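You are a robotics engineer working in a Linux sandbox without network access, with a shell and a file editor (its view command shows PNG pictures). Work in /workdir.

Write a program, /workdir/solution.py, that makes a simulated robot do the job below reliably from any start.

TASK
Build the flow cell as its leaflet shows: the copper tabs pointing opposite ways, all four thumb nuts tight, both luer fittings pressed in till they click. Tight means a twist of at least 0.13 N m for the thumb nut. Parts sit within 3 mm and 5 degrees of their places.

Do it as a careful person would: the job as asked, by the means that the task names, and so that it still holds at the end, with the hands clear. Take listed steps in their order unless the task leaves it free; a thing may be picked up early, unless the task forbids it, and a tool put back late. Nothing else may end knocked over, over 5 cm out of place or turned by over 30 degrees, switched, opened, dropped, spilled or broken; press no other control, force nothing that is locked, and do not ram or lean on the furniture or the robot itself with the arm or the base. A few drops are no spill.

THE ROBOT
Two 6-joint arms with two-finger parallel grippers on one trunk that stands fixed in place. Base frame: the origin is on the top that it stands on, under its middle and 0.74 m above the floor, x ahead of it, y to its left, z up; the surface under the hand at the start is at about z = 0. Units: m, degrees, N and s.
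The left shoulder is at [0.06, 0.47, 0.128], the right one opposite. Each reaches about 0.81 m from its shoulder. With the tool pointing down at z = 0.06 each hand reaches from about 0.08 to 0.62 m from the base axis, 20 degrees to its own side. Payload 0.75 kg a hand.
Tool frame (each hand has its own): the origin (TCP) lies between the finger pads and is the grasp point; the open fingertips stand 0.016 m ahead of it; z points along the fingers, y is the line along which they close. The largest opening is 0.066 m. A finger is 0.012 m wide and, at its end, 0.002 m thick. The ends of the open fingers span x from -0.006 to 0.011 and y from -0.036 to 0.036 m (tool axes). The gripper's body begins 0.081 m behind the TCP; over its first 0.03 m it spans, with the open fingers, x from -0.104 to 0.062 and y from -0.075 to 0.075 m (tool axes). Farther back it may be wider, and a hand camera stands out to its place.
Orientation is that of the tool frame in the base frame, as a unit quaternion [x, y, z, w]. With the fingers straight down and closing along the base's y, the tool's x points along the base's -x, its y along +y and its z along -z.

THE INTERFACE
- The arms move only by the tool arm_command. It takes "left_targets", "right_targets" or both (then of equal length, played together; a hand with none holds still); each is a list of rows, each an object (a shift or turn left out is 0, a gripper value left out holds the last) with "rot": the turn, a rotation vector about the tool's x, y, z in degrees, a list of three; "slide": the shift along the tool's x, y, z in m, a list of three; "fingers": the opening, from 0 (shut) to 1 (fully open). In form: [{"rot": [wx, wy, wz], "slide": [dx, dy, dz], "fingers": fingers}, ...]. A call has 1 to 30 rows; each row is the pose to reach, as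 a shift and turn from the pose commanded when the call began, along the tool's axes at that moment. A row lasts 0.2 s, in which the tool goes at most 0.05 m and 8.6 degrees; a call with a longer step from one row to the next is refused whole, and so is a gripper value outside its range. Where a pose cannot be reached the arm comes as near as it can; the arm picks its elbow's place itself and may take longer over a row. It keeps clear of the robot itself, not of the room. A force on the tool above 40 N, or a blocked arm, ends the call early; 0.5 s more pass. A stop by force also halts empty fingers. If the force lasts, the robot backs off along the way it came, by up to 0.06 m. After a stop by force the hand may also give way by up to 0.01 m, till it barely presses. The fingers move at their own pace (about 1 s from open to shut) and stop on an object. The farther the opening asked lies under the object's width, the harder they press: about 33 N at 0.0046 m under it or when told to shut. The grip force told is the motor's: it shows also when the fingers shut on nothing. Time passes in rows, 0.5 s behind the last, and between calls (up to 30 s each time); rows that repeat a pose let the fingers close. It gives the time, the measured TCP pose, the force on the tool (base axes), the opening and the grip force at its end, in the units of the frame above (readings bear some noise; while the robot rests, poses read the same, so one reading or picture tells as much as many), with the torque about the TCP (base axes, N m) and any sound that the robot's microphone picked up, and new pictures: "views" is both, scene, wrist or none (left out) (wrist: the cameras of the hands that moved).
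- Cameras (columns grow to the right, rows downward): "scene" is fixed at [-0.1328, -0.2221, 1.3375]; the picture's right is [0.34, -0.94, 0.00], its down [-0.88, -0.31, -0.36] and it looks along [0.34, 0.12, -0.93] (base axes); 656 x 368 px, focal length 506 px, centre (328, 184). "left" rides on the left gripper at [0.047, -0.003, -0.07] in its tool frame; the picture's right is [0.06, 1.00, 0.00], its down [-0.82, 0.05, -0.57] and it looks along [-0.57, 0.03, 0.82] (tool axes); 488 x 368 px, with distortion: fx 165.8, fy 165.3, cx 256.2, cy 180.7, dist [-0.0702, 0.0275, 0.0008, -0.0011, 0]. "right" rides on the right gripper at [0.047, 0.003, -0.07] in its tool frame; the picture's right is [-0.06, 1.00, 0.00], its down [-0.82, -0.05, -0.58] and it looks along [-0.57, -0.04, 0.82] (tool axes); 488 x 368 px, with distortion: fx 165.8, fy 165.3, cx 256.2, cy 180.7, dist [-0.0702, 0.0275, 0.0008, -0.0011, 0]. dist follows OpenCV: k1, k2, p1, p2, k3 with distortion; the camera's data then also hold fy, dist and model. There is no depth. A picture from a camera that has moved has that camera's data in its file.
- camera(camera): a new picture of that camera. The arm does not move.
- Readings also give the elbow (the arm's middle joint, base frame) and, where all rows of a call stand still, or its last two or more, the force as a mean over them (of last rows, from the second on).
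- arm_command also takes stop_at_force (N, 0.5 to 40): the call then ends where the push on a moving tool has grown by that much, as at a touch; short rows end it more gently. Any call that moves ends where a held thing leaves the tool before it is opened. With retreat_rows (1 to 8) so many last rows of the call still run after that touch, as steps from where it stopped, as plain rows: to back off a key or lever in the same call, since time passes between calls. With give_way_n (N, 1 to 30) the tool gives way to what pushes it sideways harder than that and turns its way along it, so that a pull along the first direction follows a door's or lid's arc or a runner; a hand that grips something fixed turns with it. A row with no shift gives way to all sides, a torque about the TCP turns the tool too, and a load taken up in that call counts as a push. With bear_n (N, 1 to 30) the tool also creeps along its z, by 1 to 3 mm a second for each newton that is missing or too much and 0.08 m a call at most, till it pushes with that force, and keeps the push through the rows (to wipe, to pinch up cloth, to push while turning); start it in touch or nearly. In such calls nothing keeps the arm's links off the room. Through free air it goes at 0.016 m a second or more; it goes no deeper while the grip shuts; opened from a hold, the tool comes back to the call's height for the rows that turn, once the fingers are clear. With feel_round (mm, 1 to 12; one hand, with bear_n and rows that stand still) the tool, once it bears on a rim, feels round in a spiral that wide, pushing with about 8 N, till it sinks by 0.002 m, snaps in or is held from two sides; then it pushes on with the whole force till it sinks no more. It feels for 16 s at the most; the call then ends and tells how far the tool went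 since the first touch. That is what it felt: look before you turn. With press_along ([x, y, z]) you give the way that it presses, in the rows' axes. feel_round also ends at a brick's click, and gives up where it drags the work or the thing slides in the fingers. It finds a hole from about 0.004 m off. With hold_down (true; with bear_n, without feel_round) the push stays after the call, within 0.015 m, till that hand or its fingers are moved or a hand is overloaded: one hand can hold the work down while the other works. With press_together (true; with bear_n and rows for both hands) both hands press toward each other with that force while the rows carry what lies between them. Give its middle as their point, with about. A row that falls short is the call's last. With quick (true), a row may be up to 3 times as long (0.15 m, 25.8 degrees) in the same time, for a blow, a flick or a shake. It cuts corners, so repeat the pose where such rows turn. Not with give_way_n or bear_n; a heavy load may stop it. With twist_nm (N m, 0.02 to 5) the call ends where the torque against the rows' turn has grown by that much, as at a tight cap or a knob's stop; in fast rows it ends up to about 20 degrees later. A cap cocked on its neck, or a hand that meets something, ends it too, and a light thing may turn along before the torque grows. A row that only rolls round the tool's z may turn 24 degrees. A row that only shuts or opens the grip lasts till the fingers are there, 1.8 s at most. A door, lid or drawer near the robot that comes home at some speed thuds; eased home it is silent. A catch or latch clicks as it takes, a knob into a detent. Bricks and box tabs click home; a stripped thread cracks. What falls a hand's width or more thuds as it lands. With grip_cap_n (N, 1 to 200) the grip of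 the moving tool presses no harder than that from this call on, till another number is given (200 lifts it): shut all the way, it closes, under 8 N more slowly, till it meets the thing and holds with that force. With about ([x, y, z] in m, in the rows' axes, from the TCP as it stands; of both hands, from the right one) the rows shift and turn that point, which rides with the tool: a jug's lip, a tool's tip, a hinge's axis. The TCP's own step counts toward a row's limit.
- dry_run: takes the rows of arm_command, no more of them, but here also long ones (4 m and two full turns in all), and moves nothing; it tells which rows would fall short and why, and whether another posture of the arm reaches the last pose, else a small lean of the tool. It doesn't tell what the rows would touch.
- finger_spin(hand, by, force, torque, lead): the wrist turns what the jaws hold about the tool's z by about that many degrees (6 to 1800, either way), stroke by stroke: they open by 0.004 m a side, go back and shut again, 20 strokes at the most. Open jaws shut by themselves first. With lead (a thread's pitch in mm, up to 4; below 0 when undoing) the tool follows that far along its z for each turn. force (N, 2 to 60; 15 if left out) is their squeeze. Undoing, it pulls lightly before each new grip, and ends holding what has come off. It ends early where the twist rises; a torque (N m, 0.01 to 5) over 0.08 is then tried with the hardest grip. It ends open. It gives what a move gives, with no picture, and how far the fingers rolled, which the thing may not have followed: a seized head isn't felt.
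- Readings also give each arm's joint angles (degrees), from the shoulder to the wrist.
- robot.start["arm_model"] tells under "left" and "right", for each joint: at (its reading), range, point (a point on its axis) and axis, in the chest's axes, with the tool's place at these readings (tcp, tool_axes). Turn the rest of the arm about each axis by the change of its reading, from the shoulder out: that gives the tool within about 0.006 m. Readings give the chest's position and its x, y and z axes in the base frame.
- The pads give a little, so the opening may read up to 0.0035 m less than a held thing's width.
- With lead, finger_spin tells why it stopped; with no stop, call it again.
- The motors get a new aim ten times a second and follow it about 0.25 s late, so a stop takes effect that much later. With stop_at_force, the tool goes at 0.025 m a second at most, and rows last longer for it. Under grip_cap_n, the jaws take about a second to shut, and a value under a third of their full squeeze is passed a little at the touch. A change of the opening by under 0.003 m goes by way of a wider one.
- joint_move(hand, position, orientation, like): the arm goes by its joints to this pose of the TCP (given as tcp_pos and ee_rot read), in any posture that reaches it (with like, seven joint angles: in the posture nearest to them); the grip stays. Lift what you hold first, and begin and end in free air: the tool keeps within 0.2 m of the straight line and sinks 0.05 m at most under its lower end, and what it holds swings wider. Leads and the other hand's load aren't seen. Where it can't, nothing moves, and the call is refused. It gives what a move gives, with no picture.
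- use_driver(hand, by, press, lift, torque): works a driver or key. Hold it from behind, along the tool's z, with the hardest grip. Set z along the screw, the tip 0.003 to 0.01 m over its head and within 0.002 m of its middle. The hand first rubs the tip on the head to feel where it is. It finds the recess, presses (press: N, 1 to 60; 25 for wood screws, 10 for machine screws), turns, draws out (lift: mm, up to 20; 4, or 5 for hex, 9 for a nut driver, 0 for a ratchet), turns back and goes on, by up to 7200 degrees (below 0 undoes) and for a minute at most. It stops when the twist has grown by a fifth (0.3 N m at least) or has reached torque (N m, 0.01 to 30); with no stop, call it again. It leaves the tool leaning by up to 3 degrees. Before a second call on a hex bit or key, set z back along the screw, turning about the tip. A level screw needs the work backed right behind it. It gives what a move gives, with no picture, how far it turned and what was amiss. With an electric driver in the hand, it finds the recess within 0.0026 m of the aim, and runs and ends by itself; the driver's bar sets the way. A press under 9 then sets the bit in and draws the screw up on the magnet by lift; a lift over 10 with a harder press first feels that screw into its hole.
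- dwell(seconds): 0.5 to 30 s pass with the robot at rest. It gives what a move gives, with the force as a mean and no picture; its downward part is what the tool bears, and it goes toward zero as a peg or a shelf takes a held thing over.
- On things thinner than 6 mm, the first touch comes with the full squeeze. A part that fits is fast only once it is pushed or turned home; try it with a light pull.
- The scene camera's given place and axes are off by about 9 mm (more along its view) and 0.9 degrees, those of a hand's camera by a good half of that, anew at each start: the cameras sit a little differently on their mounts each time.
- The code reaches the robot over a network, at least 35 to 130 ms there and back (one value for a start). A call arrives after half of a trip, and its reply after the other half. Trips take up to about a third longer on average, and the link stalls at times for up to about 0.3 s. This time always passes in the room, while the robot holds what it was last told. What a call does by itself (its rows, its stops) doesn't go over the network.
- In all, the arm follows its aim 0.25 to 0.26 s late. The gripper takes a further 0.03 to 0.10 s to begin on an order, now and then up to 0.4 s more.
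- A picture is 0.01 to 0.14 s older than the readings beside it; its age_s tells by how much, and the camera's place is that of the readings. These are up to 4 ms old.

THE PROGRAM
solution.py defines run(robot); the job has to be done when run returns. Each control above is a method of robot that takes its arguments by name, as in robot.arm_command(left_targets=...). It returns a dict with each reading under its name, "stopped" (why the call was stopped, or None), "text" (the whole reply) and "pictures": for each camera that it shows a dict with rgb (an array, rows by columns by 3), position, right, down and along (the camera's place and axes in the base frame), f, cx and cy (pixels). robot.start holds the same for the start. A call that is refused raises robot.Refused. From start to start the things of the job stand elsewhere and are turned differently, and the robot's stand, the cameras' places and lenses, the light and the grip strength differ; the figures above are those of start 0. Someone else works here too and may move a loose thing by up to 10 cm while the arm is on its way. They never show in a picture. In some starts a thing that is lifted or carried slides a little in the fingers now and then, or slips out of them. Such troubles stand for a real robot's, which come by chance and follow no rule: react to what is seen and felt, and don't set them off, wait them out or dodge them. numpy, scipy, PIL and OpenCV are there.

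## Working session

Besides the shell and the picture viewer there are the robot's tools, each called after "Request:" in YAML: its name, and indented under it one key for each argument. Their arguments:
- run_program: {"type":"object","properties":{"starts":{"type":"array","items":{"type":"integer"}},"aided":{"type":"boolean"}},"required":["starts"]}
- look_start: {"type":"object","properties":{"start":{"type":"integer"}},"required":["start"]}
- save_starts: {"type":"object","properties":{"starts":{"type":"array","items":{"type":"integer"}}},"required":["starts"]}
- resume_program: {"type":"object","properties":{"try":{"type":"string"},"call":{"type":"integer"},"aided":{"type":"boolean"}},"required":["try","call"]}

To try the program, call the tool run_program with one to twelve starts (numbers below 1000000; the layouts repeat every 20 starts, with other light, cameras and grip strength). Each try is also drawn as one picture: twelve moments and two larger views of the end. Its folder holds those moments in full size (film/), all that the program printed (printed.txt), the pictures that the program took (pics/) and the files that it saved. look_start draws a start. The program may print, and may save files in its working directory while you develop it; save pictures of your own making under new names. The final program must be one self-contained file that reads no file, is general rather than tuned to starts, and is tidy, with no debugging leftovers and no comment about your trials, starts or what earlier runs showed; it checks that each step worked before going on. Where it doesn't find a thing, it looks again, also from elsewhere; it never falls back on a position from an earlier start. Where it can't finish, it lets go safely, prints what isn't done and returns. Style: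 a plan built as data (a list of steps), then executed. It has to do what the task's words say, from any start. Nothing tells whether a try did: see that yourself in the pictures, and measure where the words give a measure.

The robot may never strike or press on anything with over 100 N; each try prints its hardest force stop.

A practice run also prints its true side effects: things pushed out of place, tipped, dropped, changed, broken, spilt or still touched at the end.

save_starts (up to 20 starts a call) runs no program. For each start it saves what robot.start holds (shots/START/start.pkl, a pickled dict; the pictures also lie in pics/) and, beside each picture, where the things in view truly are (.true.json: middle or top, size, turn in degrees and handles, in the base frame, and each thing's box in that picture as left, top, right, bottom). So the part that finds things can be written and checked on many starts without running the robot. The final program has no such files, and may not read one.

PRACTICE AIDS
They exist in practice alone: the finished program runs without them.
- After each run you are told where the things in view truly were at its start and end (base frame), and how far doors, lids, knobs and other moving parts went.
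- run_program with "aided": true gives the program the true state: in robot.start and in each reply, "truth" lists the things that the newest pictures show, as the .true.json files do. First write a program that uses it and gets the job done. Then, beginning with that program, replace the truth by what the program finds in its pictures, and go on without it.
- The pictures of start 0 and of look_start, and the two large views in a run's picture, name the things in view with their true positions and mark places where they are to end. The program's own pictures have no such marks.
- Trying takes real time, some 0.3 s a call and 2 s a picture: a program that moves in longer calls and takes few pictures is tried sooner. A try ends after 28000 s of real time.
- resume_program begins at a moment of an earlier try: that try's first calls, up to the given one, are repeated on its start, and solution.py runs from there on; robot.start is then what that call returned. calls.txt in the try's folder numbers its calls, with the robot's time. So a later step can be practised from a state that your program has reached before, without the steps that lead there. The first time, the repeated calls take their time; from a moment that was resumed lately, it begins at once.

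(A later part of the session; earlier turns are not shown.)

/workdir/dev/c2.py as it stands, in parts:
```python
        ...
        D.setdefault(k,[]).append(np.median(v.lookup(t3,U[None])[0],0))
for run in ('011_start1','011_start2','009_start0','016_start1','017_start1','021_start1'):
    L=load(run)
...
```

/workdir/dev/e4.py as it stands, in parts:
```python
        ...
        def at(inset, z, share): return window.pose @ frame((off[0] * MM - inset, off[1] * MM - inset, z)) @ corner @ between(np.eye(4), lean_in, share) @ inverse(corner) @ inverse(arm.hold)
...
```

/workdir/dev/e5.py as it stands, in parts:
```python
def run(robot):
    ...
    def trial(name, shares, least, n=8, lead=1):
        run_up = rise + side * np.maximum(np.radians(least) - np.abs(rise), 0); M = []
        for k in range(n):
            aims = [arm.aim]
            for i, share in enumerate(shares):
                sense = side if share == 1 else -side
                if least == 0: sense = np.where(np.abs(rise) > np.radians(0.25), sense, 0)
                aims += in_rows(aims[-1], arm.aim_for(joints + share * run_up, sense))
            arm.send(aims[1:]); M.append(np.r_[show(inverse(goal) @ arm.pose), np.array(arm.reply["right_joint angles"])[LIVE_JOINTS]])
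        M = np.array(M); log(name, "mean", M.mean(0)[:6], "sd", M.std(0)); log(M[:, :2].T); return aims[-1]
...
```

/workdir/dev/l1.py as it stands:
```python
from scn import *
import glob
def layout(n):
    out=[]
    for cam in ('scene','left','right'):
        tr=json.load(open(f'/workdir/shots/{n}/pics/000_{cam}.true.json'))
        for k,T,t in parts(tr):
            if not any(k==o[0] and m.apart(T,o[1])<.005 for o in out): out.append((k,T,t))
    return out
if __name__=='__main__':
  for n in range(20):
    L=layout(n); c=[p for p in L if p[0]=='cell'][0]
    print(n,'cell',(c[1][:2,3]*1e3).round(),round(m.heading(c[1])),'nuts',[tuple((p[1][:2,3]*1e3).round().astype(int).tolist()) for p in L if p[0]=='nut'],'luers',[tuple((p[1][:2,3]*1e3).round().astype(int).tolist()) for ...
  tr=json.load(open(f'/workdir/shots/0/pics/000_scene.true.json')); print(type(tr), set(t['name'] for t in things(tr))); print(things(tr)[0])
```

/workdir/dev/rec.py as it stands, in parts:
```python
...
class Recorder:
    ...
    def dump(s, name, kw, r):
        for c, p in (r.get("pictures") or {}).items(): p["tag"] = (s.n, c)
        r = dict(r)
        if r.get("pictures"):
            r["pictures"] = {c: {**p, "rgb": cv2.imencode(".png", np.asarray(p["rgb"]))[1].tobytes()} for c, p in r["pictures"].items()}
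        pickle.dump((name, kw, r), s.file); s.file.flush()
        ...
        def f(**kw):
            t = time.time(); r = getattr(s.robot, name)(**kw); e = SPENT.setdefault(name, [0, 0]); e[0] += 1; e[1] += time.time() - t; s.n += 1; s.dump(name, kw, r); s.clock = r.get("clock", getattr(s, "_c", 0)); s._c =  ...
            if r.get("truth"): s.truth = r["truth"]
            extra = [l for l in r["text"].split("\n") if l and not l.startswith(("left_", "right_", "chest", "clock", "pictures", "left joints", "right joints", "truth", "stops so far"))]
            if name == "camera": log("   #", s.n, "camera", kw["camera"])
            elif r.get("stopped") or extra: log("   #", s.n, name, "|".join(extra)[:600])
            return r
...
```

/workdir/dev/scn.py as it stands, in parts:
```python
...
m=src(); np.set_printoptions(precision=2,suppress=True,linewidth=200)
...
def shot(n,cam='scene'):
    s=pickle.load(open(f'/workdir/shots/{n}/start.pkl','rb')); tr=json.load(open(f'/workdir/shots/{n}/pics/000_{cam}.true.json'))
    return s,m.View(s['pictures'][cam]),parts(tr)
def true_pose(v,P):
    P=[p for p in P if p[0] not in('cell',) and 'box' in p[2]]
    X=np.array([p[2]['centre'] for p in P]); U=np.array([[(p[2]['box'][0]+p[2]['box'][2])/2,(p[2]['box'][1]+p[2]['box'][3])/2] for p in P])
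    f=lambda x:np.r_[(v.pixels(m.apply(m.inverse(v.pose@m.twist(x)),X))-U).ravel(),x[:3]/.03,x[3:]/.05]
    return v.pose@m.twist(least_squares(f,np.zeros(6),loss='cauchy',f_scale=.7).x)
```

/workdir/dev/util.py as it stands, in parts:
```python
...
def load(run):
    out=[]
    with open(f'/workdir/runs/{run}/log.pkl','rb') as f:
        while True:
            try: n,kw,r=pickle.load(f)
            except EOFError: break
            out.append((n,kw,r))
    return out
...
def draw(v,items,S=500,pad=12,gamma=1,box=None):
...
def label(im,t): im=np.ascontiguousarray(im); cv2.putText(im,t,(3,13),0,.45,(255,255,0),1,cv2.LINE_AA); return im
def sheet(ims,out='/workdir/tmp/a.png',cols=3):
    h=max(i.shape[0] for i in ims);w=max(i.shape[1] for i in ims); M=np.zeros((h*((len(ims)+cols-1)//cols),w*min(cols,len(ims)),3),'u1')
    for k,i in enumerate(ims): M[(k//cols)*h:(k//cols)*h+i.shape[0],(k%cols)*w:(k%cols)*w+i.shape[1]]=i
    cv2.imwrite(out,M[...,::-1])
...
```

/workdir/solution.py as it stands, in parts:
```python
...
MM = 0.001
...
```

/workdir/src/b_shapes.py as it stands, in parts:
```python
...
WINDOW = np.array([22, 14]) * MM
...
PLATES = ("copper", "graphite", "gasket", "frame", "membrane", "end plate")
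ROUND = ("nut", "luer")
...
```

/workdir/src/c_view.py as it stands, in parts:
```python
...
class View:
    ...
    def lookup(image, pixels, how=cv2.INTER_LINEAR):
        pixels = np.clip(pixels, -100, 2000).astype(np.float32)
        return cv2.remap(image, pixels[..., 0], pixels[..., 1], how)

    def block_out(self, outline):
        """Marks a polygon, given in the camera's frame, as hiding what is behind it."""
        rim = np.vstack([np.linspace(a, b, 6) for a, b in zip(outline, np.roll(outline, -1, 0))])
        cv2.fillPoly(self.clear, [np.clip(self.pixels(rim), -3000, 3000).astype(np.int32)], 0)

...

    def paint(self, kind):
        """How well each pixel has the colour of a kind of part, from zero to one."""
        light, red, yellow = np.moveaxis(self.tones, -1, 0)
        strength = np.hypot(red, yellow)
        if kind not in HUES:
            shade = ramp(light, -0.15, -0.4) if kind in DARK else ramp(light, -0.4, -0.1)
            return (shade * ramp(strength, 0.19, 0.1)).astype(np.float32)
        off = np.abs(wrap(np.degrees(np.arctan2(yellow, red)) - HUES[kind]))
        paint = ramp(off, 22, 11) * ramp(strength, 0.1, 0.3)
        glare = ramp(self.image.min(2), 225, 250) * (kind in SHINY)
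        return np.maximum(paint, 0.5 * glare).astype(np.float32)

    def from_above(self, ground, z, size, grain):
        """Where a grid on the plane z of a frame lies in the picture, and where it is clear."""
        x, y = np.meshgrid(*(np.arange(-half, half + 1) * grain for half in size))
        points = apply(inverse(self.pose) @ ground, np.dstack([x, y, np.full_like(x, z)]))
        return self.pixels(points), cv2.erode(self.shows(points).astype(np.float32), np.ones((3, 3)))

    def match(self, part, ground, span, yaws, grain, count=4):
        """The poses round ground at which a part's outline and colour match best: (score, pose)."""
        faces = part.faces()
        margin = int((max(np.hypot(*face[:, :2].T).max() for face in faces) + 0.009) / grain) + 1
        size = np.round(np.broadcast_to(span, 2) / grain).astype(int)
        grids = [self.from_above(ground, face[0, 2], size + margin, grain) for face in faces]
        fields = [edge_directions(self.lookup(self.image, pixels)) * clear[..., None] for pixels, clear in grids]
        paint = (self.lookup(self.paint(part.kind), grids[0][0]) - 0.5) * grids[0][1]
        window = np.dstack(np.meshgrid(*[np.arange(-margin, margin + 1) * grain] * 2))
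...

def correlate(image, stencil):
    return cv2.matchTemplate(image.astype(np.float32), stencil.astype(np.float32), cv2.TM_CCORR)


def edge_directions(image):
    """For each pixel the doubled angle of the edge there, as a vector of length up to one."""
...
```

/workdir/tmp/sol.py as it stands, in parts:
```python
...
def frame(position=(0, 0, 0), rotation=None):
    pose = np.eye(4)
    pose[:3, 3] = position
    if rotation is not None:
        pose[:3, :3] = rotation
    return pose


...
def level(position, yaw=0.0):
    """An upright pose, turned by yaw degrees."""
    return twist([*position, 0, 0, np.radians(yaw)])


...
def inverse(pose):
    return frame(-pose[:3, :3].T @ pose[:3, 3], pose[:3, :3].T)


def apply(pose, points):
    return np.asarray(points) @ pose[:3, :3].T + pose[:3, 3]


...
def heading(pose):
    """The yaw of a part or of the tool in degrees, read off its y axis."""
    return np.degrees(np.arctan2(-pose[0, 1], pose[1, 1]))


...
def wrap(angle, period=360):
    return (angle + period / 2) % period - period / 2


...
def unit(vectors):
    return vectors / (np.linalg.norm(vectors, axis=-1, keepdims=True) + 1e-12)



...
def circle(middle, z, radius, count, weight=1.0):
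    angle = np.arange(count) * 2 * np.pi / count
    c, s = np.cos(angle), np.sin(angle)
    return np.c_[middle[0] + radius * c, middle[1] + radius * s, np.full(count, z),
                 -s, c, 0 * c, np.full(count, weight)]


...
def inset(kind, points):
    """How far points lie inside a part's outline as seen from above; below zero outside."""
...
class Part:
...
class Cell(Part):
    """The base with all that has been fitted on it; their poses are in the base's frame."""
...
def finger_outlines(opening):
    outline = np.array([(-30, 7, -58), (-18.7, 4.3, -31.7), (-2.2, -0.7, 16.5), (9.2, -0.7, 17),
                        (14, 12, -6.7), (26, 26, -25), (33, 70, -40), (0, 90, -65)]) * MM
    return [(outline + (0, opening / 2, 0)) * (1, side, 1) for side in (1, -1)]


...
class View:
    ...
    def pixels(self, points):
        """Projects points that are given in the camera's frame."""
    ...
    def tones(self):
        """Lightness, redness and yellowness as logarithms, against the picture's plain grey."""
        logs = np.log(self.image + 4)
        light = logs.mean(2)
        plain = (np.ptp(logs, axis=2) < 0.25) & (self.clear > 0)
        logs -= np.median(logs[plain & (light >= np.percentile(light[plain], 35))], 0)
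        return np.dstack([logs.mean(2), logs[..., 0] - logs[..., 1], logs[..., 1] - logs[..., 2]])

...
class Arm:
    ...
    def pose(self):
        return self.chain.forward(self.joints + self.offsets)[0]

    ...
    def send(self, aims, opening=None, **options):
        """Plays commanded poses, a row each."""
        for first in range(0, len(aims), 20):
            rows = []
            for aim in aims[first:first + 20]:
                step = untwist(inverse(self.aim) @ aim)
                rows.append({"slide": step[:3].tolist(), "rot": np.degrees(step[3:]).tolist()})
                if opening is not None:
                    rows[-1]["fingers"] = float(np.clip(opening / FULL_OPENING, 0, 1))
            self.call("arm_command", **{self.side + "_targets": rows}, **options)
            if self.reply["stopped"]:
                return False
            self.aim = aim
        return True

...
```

```bash
cd /workdir; python3 - <<'E'
import re
s=open('src/c_view.py').read()
old=s[s.index('    def match(self, part'):s.index('def correlate(')]
new='''    def match(self, part, ground, span, grain, count):
        """The poses round ground at which a part's outline and colour match best: (score, pose)."""
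        faces = part.faces()
        radius = max(np.hypot(*face[:, :2].T).max() for face in faces)
        margin = int((radius + 0.009) / grain) + 1
        size = np.round(np.broadcast_to(span, 2) / grain).astype(int)
        grids = [self.from_above(ground, face[0, 2], size + margin, grain) for face in faces]
        fields = [edge_directions(self.lookup(self.image, pixels)) * clear[..., None] for pixels, clear in grids]
        paint = (self.lookup(self.paint(part.kind), grids[0][0]) - 0.5) * grids[0][1]
        window = np.dstack(np.meshgrid(*[np.arange(-margin, margin + 1) * grain] * 2))
        symmetry = 1 if part.kind in ROUND else 360 if part.kind == "copper" else 180
        yaws = np.linspace(0, symmetry, int(np.radians(symmetry) * radius / (2.4 * grain)) + 1, endpoint=False)
        whole, scores = sum(len(face) for face in faces), []
        for yaw in yaws:
            turn, total, seen = level((0, 0, 0), yaw), 0, 0
            for face, directions, (_, clear) in zip(faces, fields, grids):
                column, row = (np.round(apply(turn, face[:, :3])[:, :2] / grain).astype(int) + margin).T
                x, y = apply(turn, face[:, 3:6])[:, :2].T
                stencil = np.zeros((*window.shape[:2], 3))
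                np.add.at(stencil, (row, column), np.c_[y * y - x * x, -2 * x * y, x * x + y * y])
                total = total + correlate(directions, stencil[..., :2])
                seen = seen + correlate(clear, stencil[..., 2])
            colour = correlate(paint, colour_stencil(part.kind, window @ turn[:2, :2]))
            scores.append((total / np.maximum(0.75 * seen + 0.25 * whole, 0.5 * whole) + colour) / 2)
        best, turns, found = np.max(scores, 0), np.argmax(scores, 0), []
        for _ in range(count):
            row, column = np.unravel_index(best.argmax(), best.shape)
            place = (np.array([column, row]) - size) * grain
            found.append((best[row, column], ground @ level((*place, 0), yaws[turns[row, column]])))
            cv2.circle(best, (int(column), int(row)), int(max(0.6 * radius, 0.02) / grain), -1, -1)
        return found


def colour_stencil(kind, points):
    """Weights that ask for a part's colour inside its outline, and for none round it."""
    depth = inset(kind, points)
    inside, outside = 1.0 * (depth > 1.2 * MM), 1.0 * ((depth < -3 * MM) & (depth > -9 * MM))
    middle = 1 + 3 * (np.abs(points) < WINDOW).all(-1) * (kind in PLATES)
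    return inside * middle / (inside * middle).sum() - outside * middle / (outside * middle).sum()


'''
s=s.replace(old,new)
s=s.replace('''    def paint(self, kind):''','''    def paint(self, kind):''')
open('src/c_view.py','w').write(s)
E
cat > dev/c5.py <<'E'
from l1 import *
import time
from multiprocessing import Pool
cv2.setNumThreads(1)
G1,G2=float(sys.argv[1]),float(sys.argv[2])
def one(n):
  res=[]
  L=layout(n)
  for cam in ('scene','left','right'):
    s,v,P=shot(n,cam); T=true_pose(v,P) if len(P)>3 else v.pose; out={}
    if cam!='scene':
        tool=m.frame(s[cam+'_tcp_pos'],m.Rotation.from_quat(s[cam+'_ee_rot']).as_matrix())
        for o in m.finger_outlines(.066): v.block_out(m.apply(m.inverse(v.pose)@tool,o))
    for k in list(m.HEIGHT)+['cell']:
        part=m.Cell(k,None) if k=='cell' else m.Part(k,None); z=0 if k in m.ROUND or k=='cell' else .015
        t=time.time()
        mid,span=((.31,-.15),(.33,.62)) if cam=='scene' else (v.pose[:2,3]+(.07,0),(.27,.3))
        F=v.match(part,m.level((*mid,z)),span,G2 if k in m.ROUND or k=='felt' else G1,8)
        def seen(p):
            q=m.apply(v.pose@m.inverse(T),p[:3,3]); e=v.pose[:3,3]; return e+(q-e)*(p[2,3]-e[2])/(q[2]-e[2])
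        tr=[(seen(p[1]),m.heading(p[1])) for p in L if p[0]==k]
        out[k]=[(round(float(sc),2),any(np.hypot(*(x-Tp[:3,3])[:2])<.018 and (k in m.ROUND or abs(m.wrap(y-m.heading(Tp),360 if k=='copper' else 180))<12) for x,y in tr),Tp) for sc,Tp in F],len(tr),time.time()-t
    res.append(out)
  return res
if __name__=='__main__':
    RR=Pool(2).map(one,range(20)); pickle.dump(RR,open('/workdir/tmp/c5.pkl','wb'))
    for c,cams in (('scene',[0]),('wrist',[1,2])):
      R=[(n,r[i]) for n,r in enumerate(RR) for i in cams]; print('=====',c)
      for k in R[0][1]:
        if k=='luer': continue
        t=[f[0] for n,r in R for f in r[k][0] if f[1]]
        print(k,'time',round(R[0][1][k][2],1),len(t),'of',sum(r[k][1] for n,r in R),'true pct',np.percentile(t,[0,10,25,50,90]),'false',[(f[0],n,*f[2][:2,3].round(2).tolist()) for f,n in sorted(((f,n) for n,r in R for f in r[k][0] if not f[1]),key=lambda a:-a[0][0])[:3]])
E
cd dev; time python3 c5.py 0.003 0.0017
```

```text
===== scene
copper time 2.2 37 of 40 true pct [0.25 0.56 0.73 0.75 0.77] false [(0.44, 18, 0.35, -0.3), (0.43, 10, 0.36, -0.27), (0.4, 4, 0.37, -0.43)]
graphite time 1.1 35 of 40 true pct [0.39 0.54 0.58 0.69 0.74] false [(0.49, 19, 0.55, -0.01), (0.43, 2, 0.48, 0.08), (0.42, 2, 0.57, -0.03)]
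gasket time 1.2 38 of 40 true pct [0.26 0.4  0.72 0.81 0.84] false [(0.34, 7, 0.24, 0.05), (0.33, 1, 0.2, 0.11), (0.33, 13, 0.28, 0.11)]
frame time 1.0 40 of 40 true pct [0.34 0.63 0.76 0.78 0.81] false [(0.44, 5, 0.2, 0.28), (0.44, 17, 0.3, 0.11), (0.43, 1, 0.32, 0.2)]
membrane time 1.0 18 of 20 true pct [0.59 0.76 0.78 0.8  0.82] false [(0.52, 6, 0.25, -0.3), (0.45, 2, 0.16, -0.28), (0.45, 11, 0.26, -0.31)]
end plate time 0.8 19 of 20 true pct [0.59 0.62 0.66 0.68 0.72] false [(0.72, 13, 0.31, -0.04), (0.7, 12, 0.3, -0.14), (0.7, 14, 0.17, -0.23)]
felt time 1.5 14 of 20 true pct [0.46 0.62 0.75 0.78 0.82] false [(0.58, 19, 0.61, 0.47), (0.57, 8, 0.53, -0.19), (0.56, 8, 0.53, -0.16)]
nut time 0.3 75 of 80 true pct [0.52 0.73 0.79 0.82 0.86] false [(0.72, 4, 0.59, -0.28), (0.71, 7, 0.56, -0.29), (0.7, 2, 0.56, -0.14)]
cell time 1.3 20 of 20 true pct [0.4  0.48 0.51 0.53 0.63] false [(0.4, 13, 0.55, -0.17), (0.35, 19, 0.18, -0.16), (0.34, 17, 0.57, -0.35)]
===== wrist
copper time 0.6 31 of 80 true pct [0.23 0.29 0.38 0.75 0.77] false [(0.44, 19, 0.3, 0.26), (0.43, 4, 0.31, 0.24), (0.4, 9, 0.36, -0.24)]
graphite time 0.3 45 of 80 true pct [0.29 0.41 0.48 0.58 0.68] false [(0.66, 3, 0.34, 0.17), (0.49, 4, 0.58, -0.1), (0.49, 6, 0.56, -0.02)]
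gasket time 0.3 47 of 80 true pct [0.2  0.58 0.74 0.79 0.84] false [(0.83, 3, 0.32, 0.29), (0.79, 3, 0.26, 0.15), (0.34, 6, 0.34, -0.23)]
frame time 0.3 51 of 80 true pct [0.35 0.5  0.61 0.74 0.81] false [(0.51, 15, 0.35, -0.26), (0.43, 19, 0.3, 0.26), (0.42, 8, 0.26, -0.03)]
membrane time 0.3 18 of 40 true pct [0.26 0.36 0.67 0.79 0.81] false [(0.47, 18, 0.27, -0.28), (0.45, 1, 0.26, -0.37), (0.45, 4, 0.29, -0.34)]
end plate time 0.3 17 of 40 true pct [0.52 0.57 0.59 0.63 0.67] false [(0.72, 8, 0.26, -0.03), (0.71, 19, 0.27, -0.02), (0.69, 13, 0.3, -0.02)]
felt time 0.6 22 of 40 true pct [0.51 0.68 0.76 0.78 0.84] false [(0.85, 3, 0.36, -0.18), (0.65, 14, 0.27, -0.06), (0.64, 18, 0.28, 0.12)]
nut time 0.1 70 of 160 true pct [0.18 0.45 0.55 0.76 0.85] false [(0.78, 11, 0.56, -0.18), (0.76, 11, 0.56, -0.13), (0.74, 3, 0.54, -0.07)]
cell time 0.8 36 of 40 true pct [0.25 0.34 0.39 0.48 0.64] false [(0.47, 2, 0.59, -0.17), (0.45, 9, 0.58, -0.15), (0.44, 13, 0.57, -0.13)]
real	3m37.278s
user	6m25.026s
sys	0m3.052s
```

```bash
cd /workdir/dev; cat > c6.py <<'E'
from l1 import *
RR=pickle.load(open('/workdir/tmp/c5.pkl','rb'))
rows=[];ims=[]
for n,r in enumerate(RR):
    for c,cam in enumerate(('scene','left','right')):
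        s,v,P=shot(n,cam)
        for k in ('nut','luer'):
            for sc,ok,T in r[c][k][0]:
                if sc<.5: continue
                px,cl=v.from_above(T,.016,(24,24),.0017); im=v.lookup(v.image,px); t=v.lookup(v.tones.astype('f4'),px)
                rr=np.hypot(*np.meshgrid(*[np.arange(-24,25)*1.7]*2)); ring=(rr>19)&(rr<40)&(cl>0)
                if ring.sum()<20: continue
                E=np.linalg.norm(m.edge_directions(im),axis=2)
                rows.append((k,cam,n,sc,ok,T[:2,3].round(2),np.median(E[ring]),np.percentile(E[ring],25),np.median(t[...,0][ring])))
                if k=='luer': ims.append((c,label(cv2.resize(im.clip(0,255).astype('u1'),(98,98)),'%d %d %d'%(n,sc*100,rows[-1][6]*100))))
for cam in('scene','wrist'):
  for ok in (True,False):
    A=np.array([r[6:] for r in rows if r[0]=='nut' and r[4]==ok and (r[1]=='scene')==(cam=='scene')]); print(cam,ok,len(A)); print(np.percentile(A,[0,5,25,50,75,95,100],axis=0).T)
print([r[1:4]+r[5:7] for r in rows if r[0]=='nut' and not r[4] and r[6]<.2])
sheet([i for c,i in ims if c==0],cols=14)
E
python3 c6.py
```

```text
scene True 75
[[ 0.    0.    0.    0.01  0.01  0.02  0.06]
 [ 0.    0.    0.    0.    0.    0.01  0.02]
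 [-0.69 -0.38 -0.23 -0.18 -0.14 -0.07  0.01]]
scene False 68
[[ 0.05  0.13  0.22  0.28  0.33  0.38  0.4 ]
 [ 0.01  0.03  0.05  0.08  0.11  0.14  0.18]
 [-0.94 -0.56 -0.33 -0.21 -0.12  0.09  0.17]]
wrist True 56
[[ 0.    0.    0.    0.01  0.01  0.02  0.05]
 [ 0.    0.    0.    0.    0.    0.01  0.02]
 [-0.43 -0.25 -0.16 -0.09 -0.05  0.06  0.14]]
wrist False 78
[[ 0.04  0.12  0.26  0.3   0.33  0.39  0.46]
 [ 0.    0.01  0.04  0.05  0.06  0.11  0.17]
 [-0.63 -0.34 -0.22 -0.15 -0.08  0.04  0.23]]
[('scene', 0, 0.56, array([0.6 , 0.13]), np.float32(0.1822151)), ('left', 0, 0.68, array([0.62, 0.1 ]), np.float32(0.046523474)), ('scene', 2, 0.7, array([ 0.56, -0.14]), np.float32(0.16985604)), ('scene', 2, 0.54, array([0.62, 0.13]), np.float32(0.12955332)), ('scene', 5, 0.66, array([0.62, 0.12]), np.float32(0.15913263)), ('scene', 6, 0.6, array([ 0.51, -0.13]), np.float32(0.12689772)), ('left', 9, 0.54, array([ 0.3 , -0.22]), np.float32(0.13149731)), ('left', 9, 0.5, array([ 0.64, -0.01]), np.float32(0.13112077)), ('scene', 10, 0.7, array([ 0.59, -0.17]), np.float32(0.0603282)), ('scene', 10, 0.55, array([0.62, 0.15]), np.float32(0.11714584)), ('scene', 11, 0.51, array([0.58, 0.14]), np.float32(0.12913541)), ('left', 11, 0.65, array([0.58, 0.11]), np.float32(0.044600986)), ('scene', 13, 0.55, array([0.6 , 0.13]), np.float32(0.19695123)), ('scene', 15, 0.63, array([ 0.54, -0.24]), np.float32(0.19867937)), ('scene', 16, 0.61, array([ 0.57, -0.2 ]), np.float32(0.17394355)), ('left', 16, 0.64, array([0.62, 0.1 ]), np.float32(0.036244612)), ('scene', 19, 0.55, array([0.61, 0.11]), np.float32(0.04544905)), ('scene', 19, 0.55, array([ 0.54, -0.12]), np.float32(0.18568283)), ('left', 19, 0.74, array([0.57, 0.15]), np.float32(0.07632138))]
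```

View /workdir/tmp/a.png

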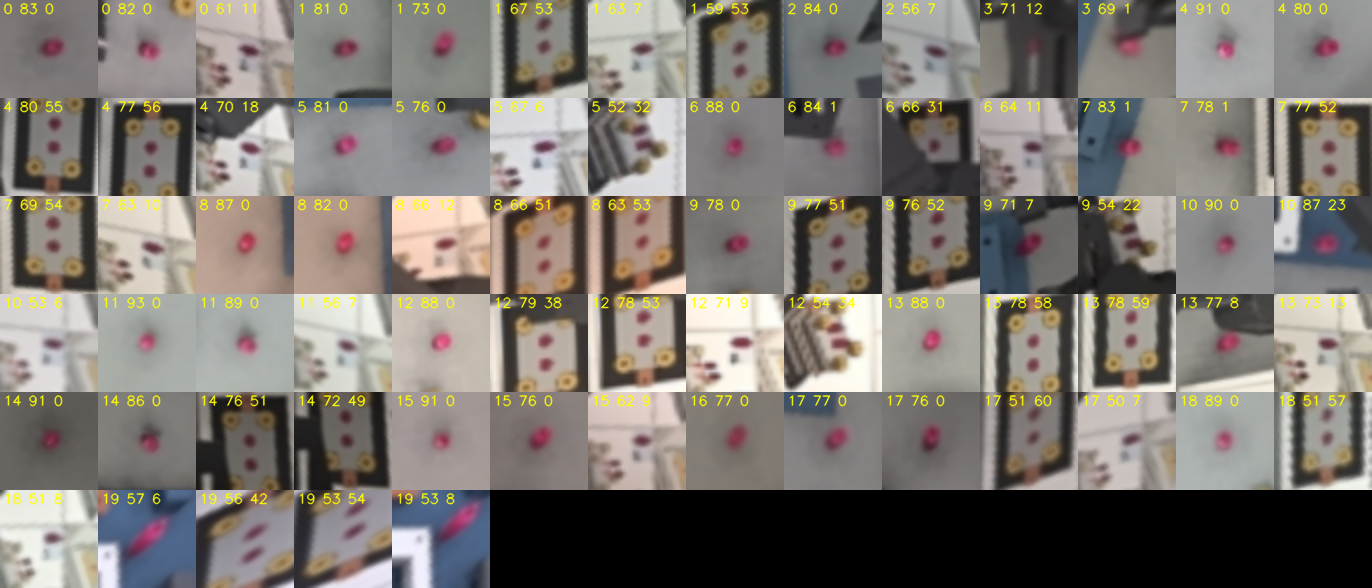

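```bash
cd /workdir/dev; cat > c7.py <<'E'
from l1 import *
ims=[]
for n in (9,11,19,3):
    s,v,P=shot(n); T=true_pose(v,P)
    E=np.vstack([m.circle((0,0),0,.05,40),m.circle((0,0),.1,.025,20),m.circle((0,0),.3,.025,20),m.circle((0.06,-.47),0,.1,50),m.circle((0.06,-.47),.07,.05,30)])
    c=v.pixels(m.apply(m.inverse(T),np.array([0.03,-.2,.1]))).astype(int)
    ims.append(label(draw(v,[(m.inverse(T),E)],S=760,box=(max(c[0]-170,0),max(c[1]-130,0),c[0]+190,c[1]+90),gamma=.7),str(n)))
sheet(ims,cols=2)
E
python3 c7.py
```

```text
(no output)
```

View /workdir/tmp/a.png

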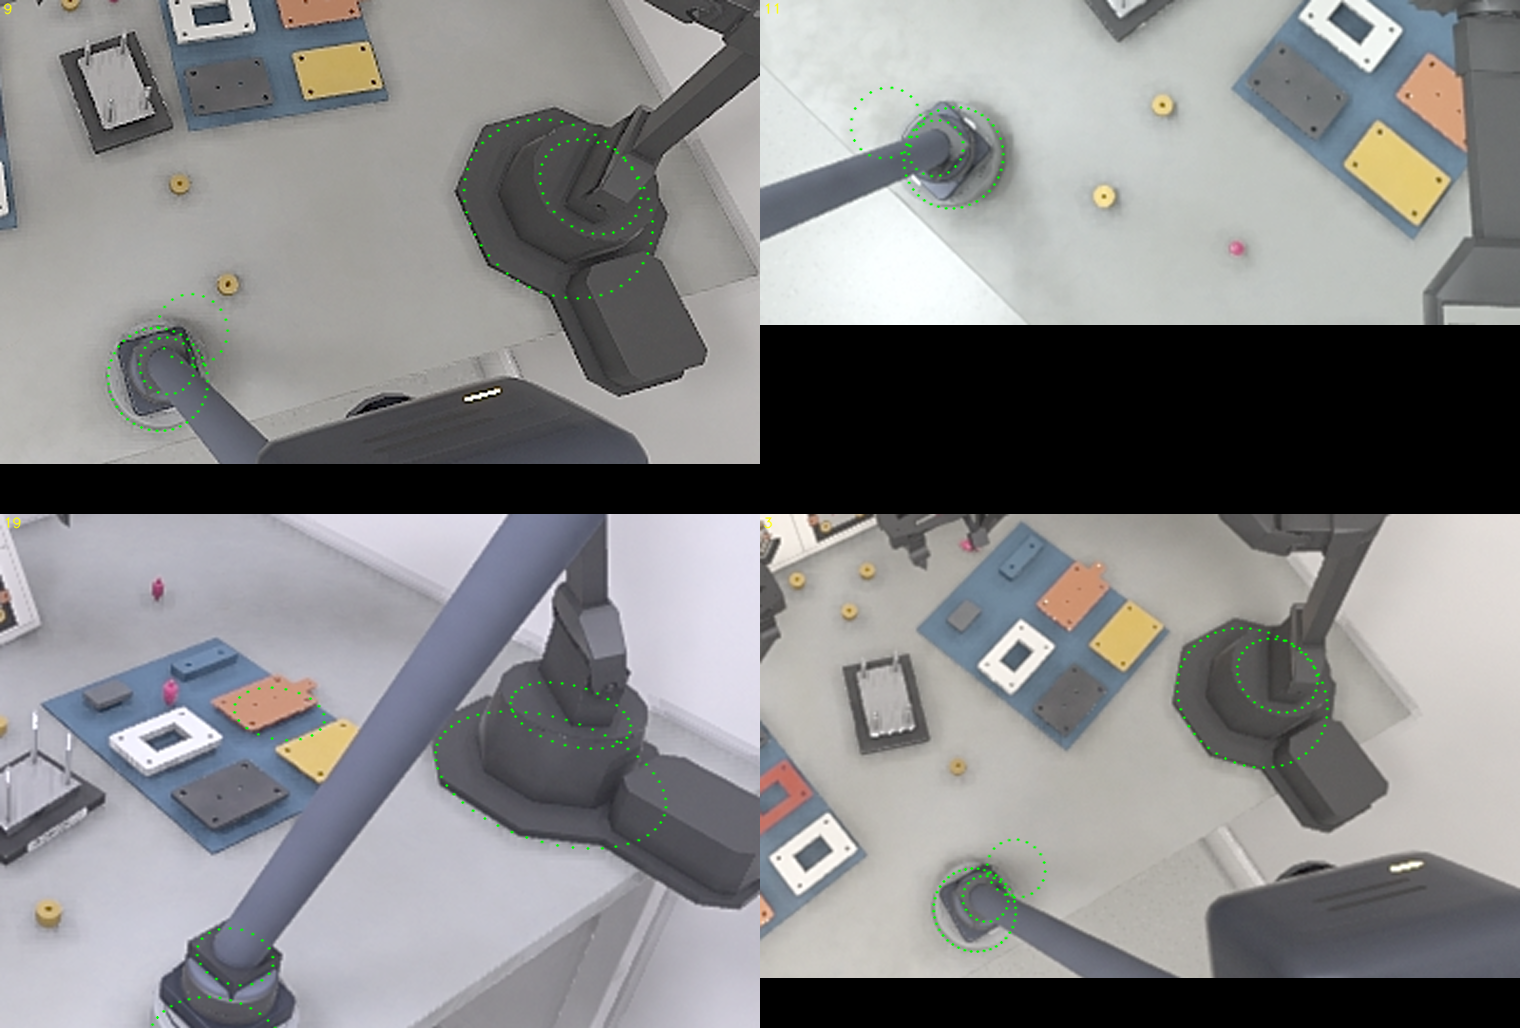

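```bash
cd /workdir/dev; cat > c8.py <<'E'
from l1 import *
lines={9:((170,370),(245,455)),11:((930-760,150),(760-760,207)),19:((238,950-514),(555,514-514)),3:((988-760,900-514),(1180-760,975-514))}
N=[];C=[]
for n,(a,b) in lines.items():
    s,v,P=shot(n); T=true_pose(v,P)
    c=v.pixels(m.apply(m.inverse(T),np.array([0.03,-.2,.1]))).astype(int)
    x0,y0=max(c[0]-170,0),max(c[1]-130,0); w=min(c[0]+190,656)-x0; h=min(c[1]+90,368)-y0; S=760/max(w,h)
    r=[T[:3,:3]@np.r_[(np.array(p)/S+(x0,y0)-v.centre)/v.focal,1] for p in (a,b)]
    N.append(m.unit(np.cross(*r))); C.append(N[-1]@T[:3,3]); print(n,T[:3,3])
N=np.array(N);C=np.array(C)
for z in (.1,.2,.3,.5):
    x,res,*_=np.linalg.lstsq(N[:,:2],C-N[:,2]*z,rcond=None); print(z,x*1e3,(N[:,:2]@x+N[:,2]*z-C)*1e3)
E
python3 c8.py
```

```text
9 [-0.09  0.11  0.99]
11 [ 0.05 -0.18  1.02]
19 [-0.35  0.44  0.69]
3 [-0.04  0.16  0.98]
0.1 [-1.1   0.02] [-0.12  0.68  0.67 -0.34]
0.2 [-31.89   0.19] [-2.02 -0.25 -0.77  2.3 ]
0.3 [-62.68   0.36] [-3.91 -1.18 -2.2   4.94]
0.5 [-124.26    0.69] [-7.7  -3.04 -5.08 10.21]
```

```bash
cd /workdir/dev; cat > c9.py <<'E'
from l1 import *
ims=[]
for n in range(20):
    s,v,P=shot(n); T=true_pose(v,P); v.pose=T
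    c=[p for p in P if p[0]=='cell'][0][1]
    px,cl=v.from_above(c,.012,(45,35),.002); im=v.lookup(v.rgb,px); pa=v.lookup(v.paint('cell'),px); li=v.lookup(v.tones[...,0].astype('f4'),px)
    st=m.colour_stencil('cell',np.dstack(np.meshgrid(np.arange(-45,46)*.002,np.arange(-35,36)*.002)))
    ims.append(label(cv2.resize(np.vstack([im,np.dstack([pa*255]*3).astype('u1')]),None,fx=1.5,fy=1.5),'%d c%.2f l%.1f'%(n,(st*pa).sum(),np.median(li[st>0]))))
sheet(ims,cols=10)
E
python3 c9.py
```

```text
(no output)
```

View /workdir/tmp/a.png

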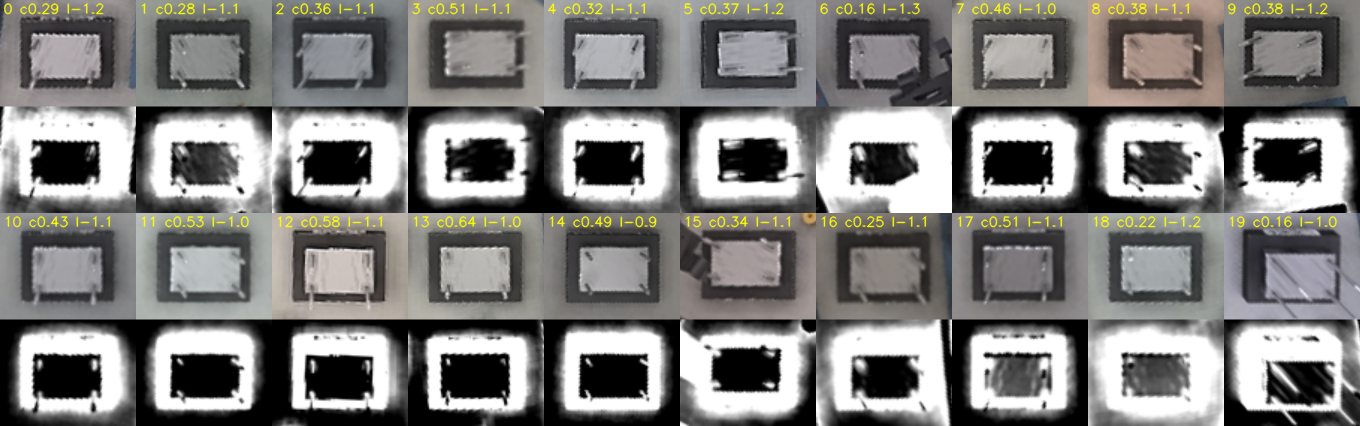

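```bash
cd /workdir; grep -v "learn\|->\|camera" runs/018_start1/trace.txt | cut -c1-330 | tail -32; cd dev; python3 - <<'E'
from util import *
L=load('018_start1')
for i,(n,kw,r) in enumerate(L):
    if n=='arm_command' and i>len(L)-18: print(i,r['right_tcp_pos'],r['right_joint angles'],r['stopped'])
L=load('021_start1'); print(repr(L[23][2]['heard']), list(L[23][2]), list(L[24][2]))
E
```

```text
tool [0.6 0.1 7.3]
      truth cell base [0.239, -0.125, 0.041] -89.0 0 [0.0, 0.082]
      truth thumb nut [0.261, -0.161, 0.077] 89.0 0 [0.069, 0.085]
roll -270 went -269.0 j -134 lag -0.5 T [-5.  8. -6.] F [0.9, 0.9, 0.6] w 0.0278 0.1 t 572.6 None
roll 90 went 89.2 j -45 lag 0.7 T [ 9. 13.  7.] F [-0.8, -0.7, -0.3] w 0.02 13.1 t 576.2 None
roll 90 went 89.5 j 44 lag 1.2 T [-2. 12. 16.] F [0.7, 2.2, 2.8] w 0.0201 13.0 t 577.6 None
roll 90 went 90.8 j 135 lag 0.9 T [-8. 10.  8.] F [0.2, 7.4, -0.3] w 0.012 8.8 t 579.5 None
   NOT SEEN cell 0.09 56
tool [-11.2  -2.7   9.2]
      truth cell base [0.242, -0.129, 0.041] -94.0 0 [0.0, 0.082]
      truth thumb nut [0.261, -0.166, 0.077] -84.0 0 [0.069, 0.085]
roll -270 went -268.8 j -134 lag -0.9 T [-2.  5. -9.] F [-0.2, 1.1, -0.8] w 0.028 0.0 t 584.9 None
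   # 71 arm_command stopped in row 4 (right hand): the torque grew by the amount asked; the commanded pose is now the measured one
roll 90 went 59.3 j -75 lag 0.0 T [ 1.  5. -3.] F [0.4, -0.8, -0.2] w 0.0178 12.3 t 589.0 stopped in row 4 (right hand): the torque grew by the amount asked; the commanded pose is now the measured one
   NOT SEEN cell 0.63 14
tool [10.5  6.2  5.1]
      truth cell base [0.242, -0.129, 0.041] -94.0 0 [0.0, 0.082]
      truth thumb nut [0.261, -0.166, 0.077] -98.0 0 [0.069, 0.085]
roll 4 went 2.6 j -73 lag 1.4 T [12. -9. 30.] F [-0.7, -3.4, -0.3] w 0.0177 12.6 t 590.2 None
roll 4 went 4.3 j -68 lag 1.1 T [-8.  3. 15.] F [1.1, 0.3, 2.2] w 0.0176 13.2 t 591.8 None
roll 4 went 4.3 j -64 lag 0.8 T [-15.  10.  13.] F [0.3, -0.4, 3.7] w 0.0169 13.8 t 593.3 None
roll 4 went 4.0 j -60 lag 0.8 T [ 5. -5. 16.] F [-2.3, -6.2, 2.1] w 0.0159 13.7 t 594.9 None
roll 4 went 3.5 j -57 lag 1.2 T [ 9. -3. 14.] F [-3.6, -7.7, 3.0] w 0.0155 12.9 t 595.9 None
roll 4 went 4.2 j -52 lag 1.0 T [10.  2. 12.] F [-3.8, -7.8, 8.8] w 0.0152 13.3 t 597.0 None
roll 4 went 4.1 j -48 lag 0.9 T [ 3.  1. 25.] F [-3.1, -7.4, 6.0] w 0.0144 12.8 t 598.5 None
roll 4 went 4.0 j -44 lag 0.7 T [-19.  18.  27.] F [-3.4, -7.5, 9.3] w 0.0133 13.7 t 600.0 None
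roll 4 went 3.6 j -41 lag 1.2 T [-16.  12.  25.] F [-5.0, -10.4, 10.1] w 0.0126 13.4 t 601.6 None
roll 4 went 3.9 j -37 lag 1.3 T [-1.  3. 25.] F [-6.3, -11.3, 6.7] w 0.0115 13.5 t 603.4 None
   NOT SEEN cell 0.54 52
tool [18.3  2.   5.3]
      truth cell base [0.242, -0.129, 0.041] -93.0 0 [0.0, 0.082]
      truth thumb nut [0.261, -0.166, 0.077] -102.0 0 [0.069, 0.085]
68 [0.2583, -0.1608, 0.0872] [57.1, 7.4, 0.0, 108.5, 0.4, 64.2, -134.0] None
69 [0.2587, -0.1603, 0.0872] [57.1, 7.4, 0.0, 108.5, 0.4, 64.0, -134.3] None
70 [0.2599, -0.1632, 0.0871] [56.8, 7.4, 0.0, 108.5, 0.3, 64.5, -134.8] None
71 [0.2639, -0.1694, 0.0868] [56.0, 7.3, 0.0, 108.6, -0.4, 65.2, -75.4] stopped in row 4 (right hand): the torque grew by the amount asked; the commanded pose is now the measured one
73 [0.2637, -0.1696, 0.0868] [56.0, 7.3, 0.0, 108.6, -0.4, 65.3, -72.7] None
74 [0.2635, -0.1704, 0.087] [56.0, 7.3, 0.0, 108.6, -0.4, 65.5, -68.5] None
75 [0.2633, -0.1717, 0.087] [55.9, 7.3, 0.0, 108.7, -0.5, 65.7, -64.1] None
76 [0.2631, -0.1728, 0.0868] [55.9, 7.3, 0.0, 108.7, -0.5, 66.0, -60.2] None
77 [0.2626, -0.1736, 0.0869] [55.9, 7.3, 0.0, 108.7, -0.5, 66.2, -56.6] None
78 [0.2623, -0.1742, 0.0869] [55.8, 7.2, 0.0, 108.8, -0.5, 66.2, -52.5] None
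79 [0.2617, -0.1749, 0.0868] [55.8, 7.2, 0.0, 108.8, -0.5, 66.5, -48.3] None
80 [0.2611, -0.1758, 0.0867] [55.9, 7.2, 0.0, 108.9, -0.4, 66.7, -44.3] None
81 [0.2603, -0.1765, 0.0869] [55.9, 7.0, 0.0, 109.1, -0.3, 66.7, -40.7] None
82 [0.2598, -0.1772, 0.0869] [56.0, 7.0, 0.0, 109.1, -0.4, 66.9, -36.7] None
'snap' ['stopped', 'text', 'clock', 'left_tcp_pos', 'left_ee_rot', 'left_wrist_force', 'left_torque', 'left_grip_width', 'left_grip_force', 'left_joint angles', 'left_elbow', 'right_tcp_pos', 'right_ee_rot', 'right_wrist_force', 'right_torque', 'right_grip_width', 'right_grip_force', 'right_joint angles', 'right_elbow', "right joints allow a turn about the tool's z of", 'chest position', 'chest axes', 'heard', 'truth', 'pictures'] ['stopped', 'text', 'taken', 'truth', 'pictures']
```

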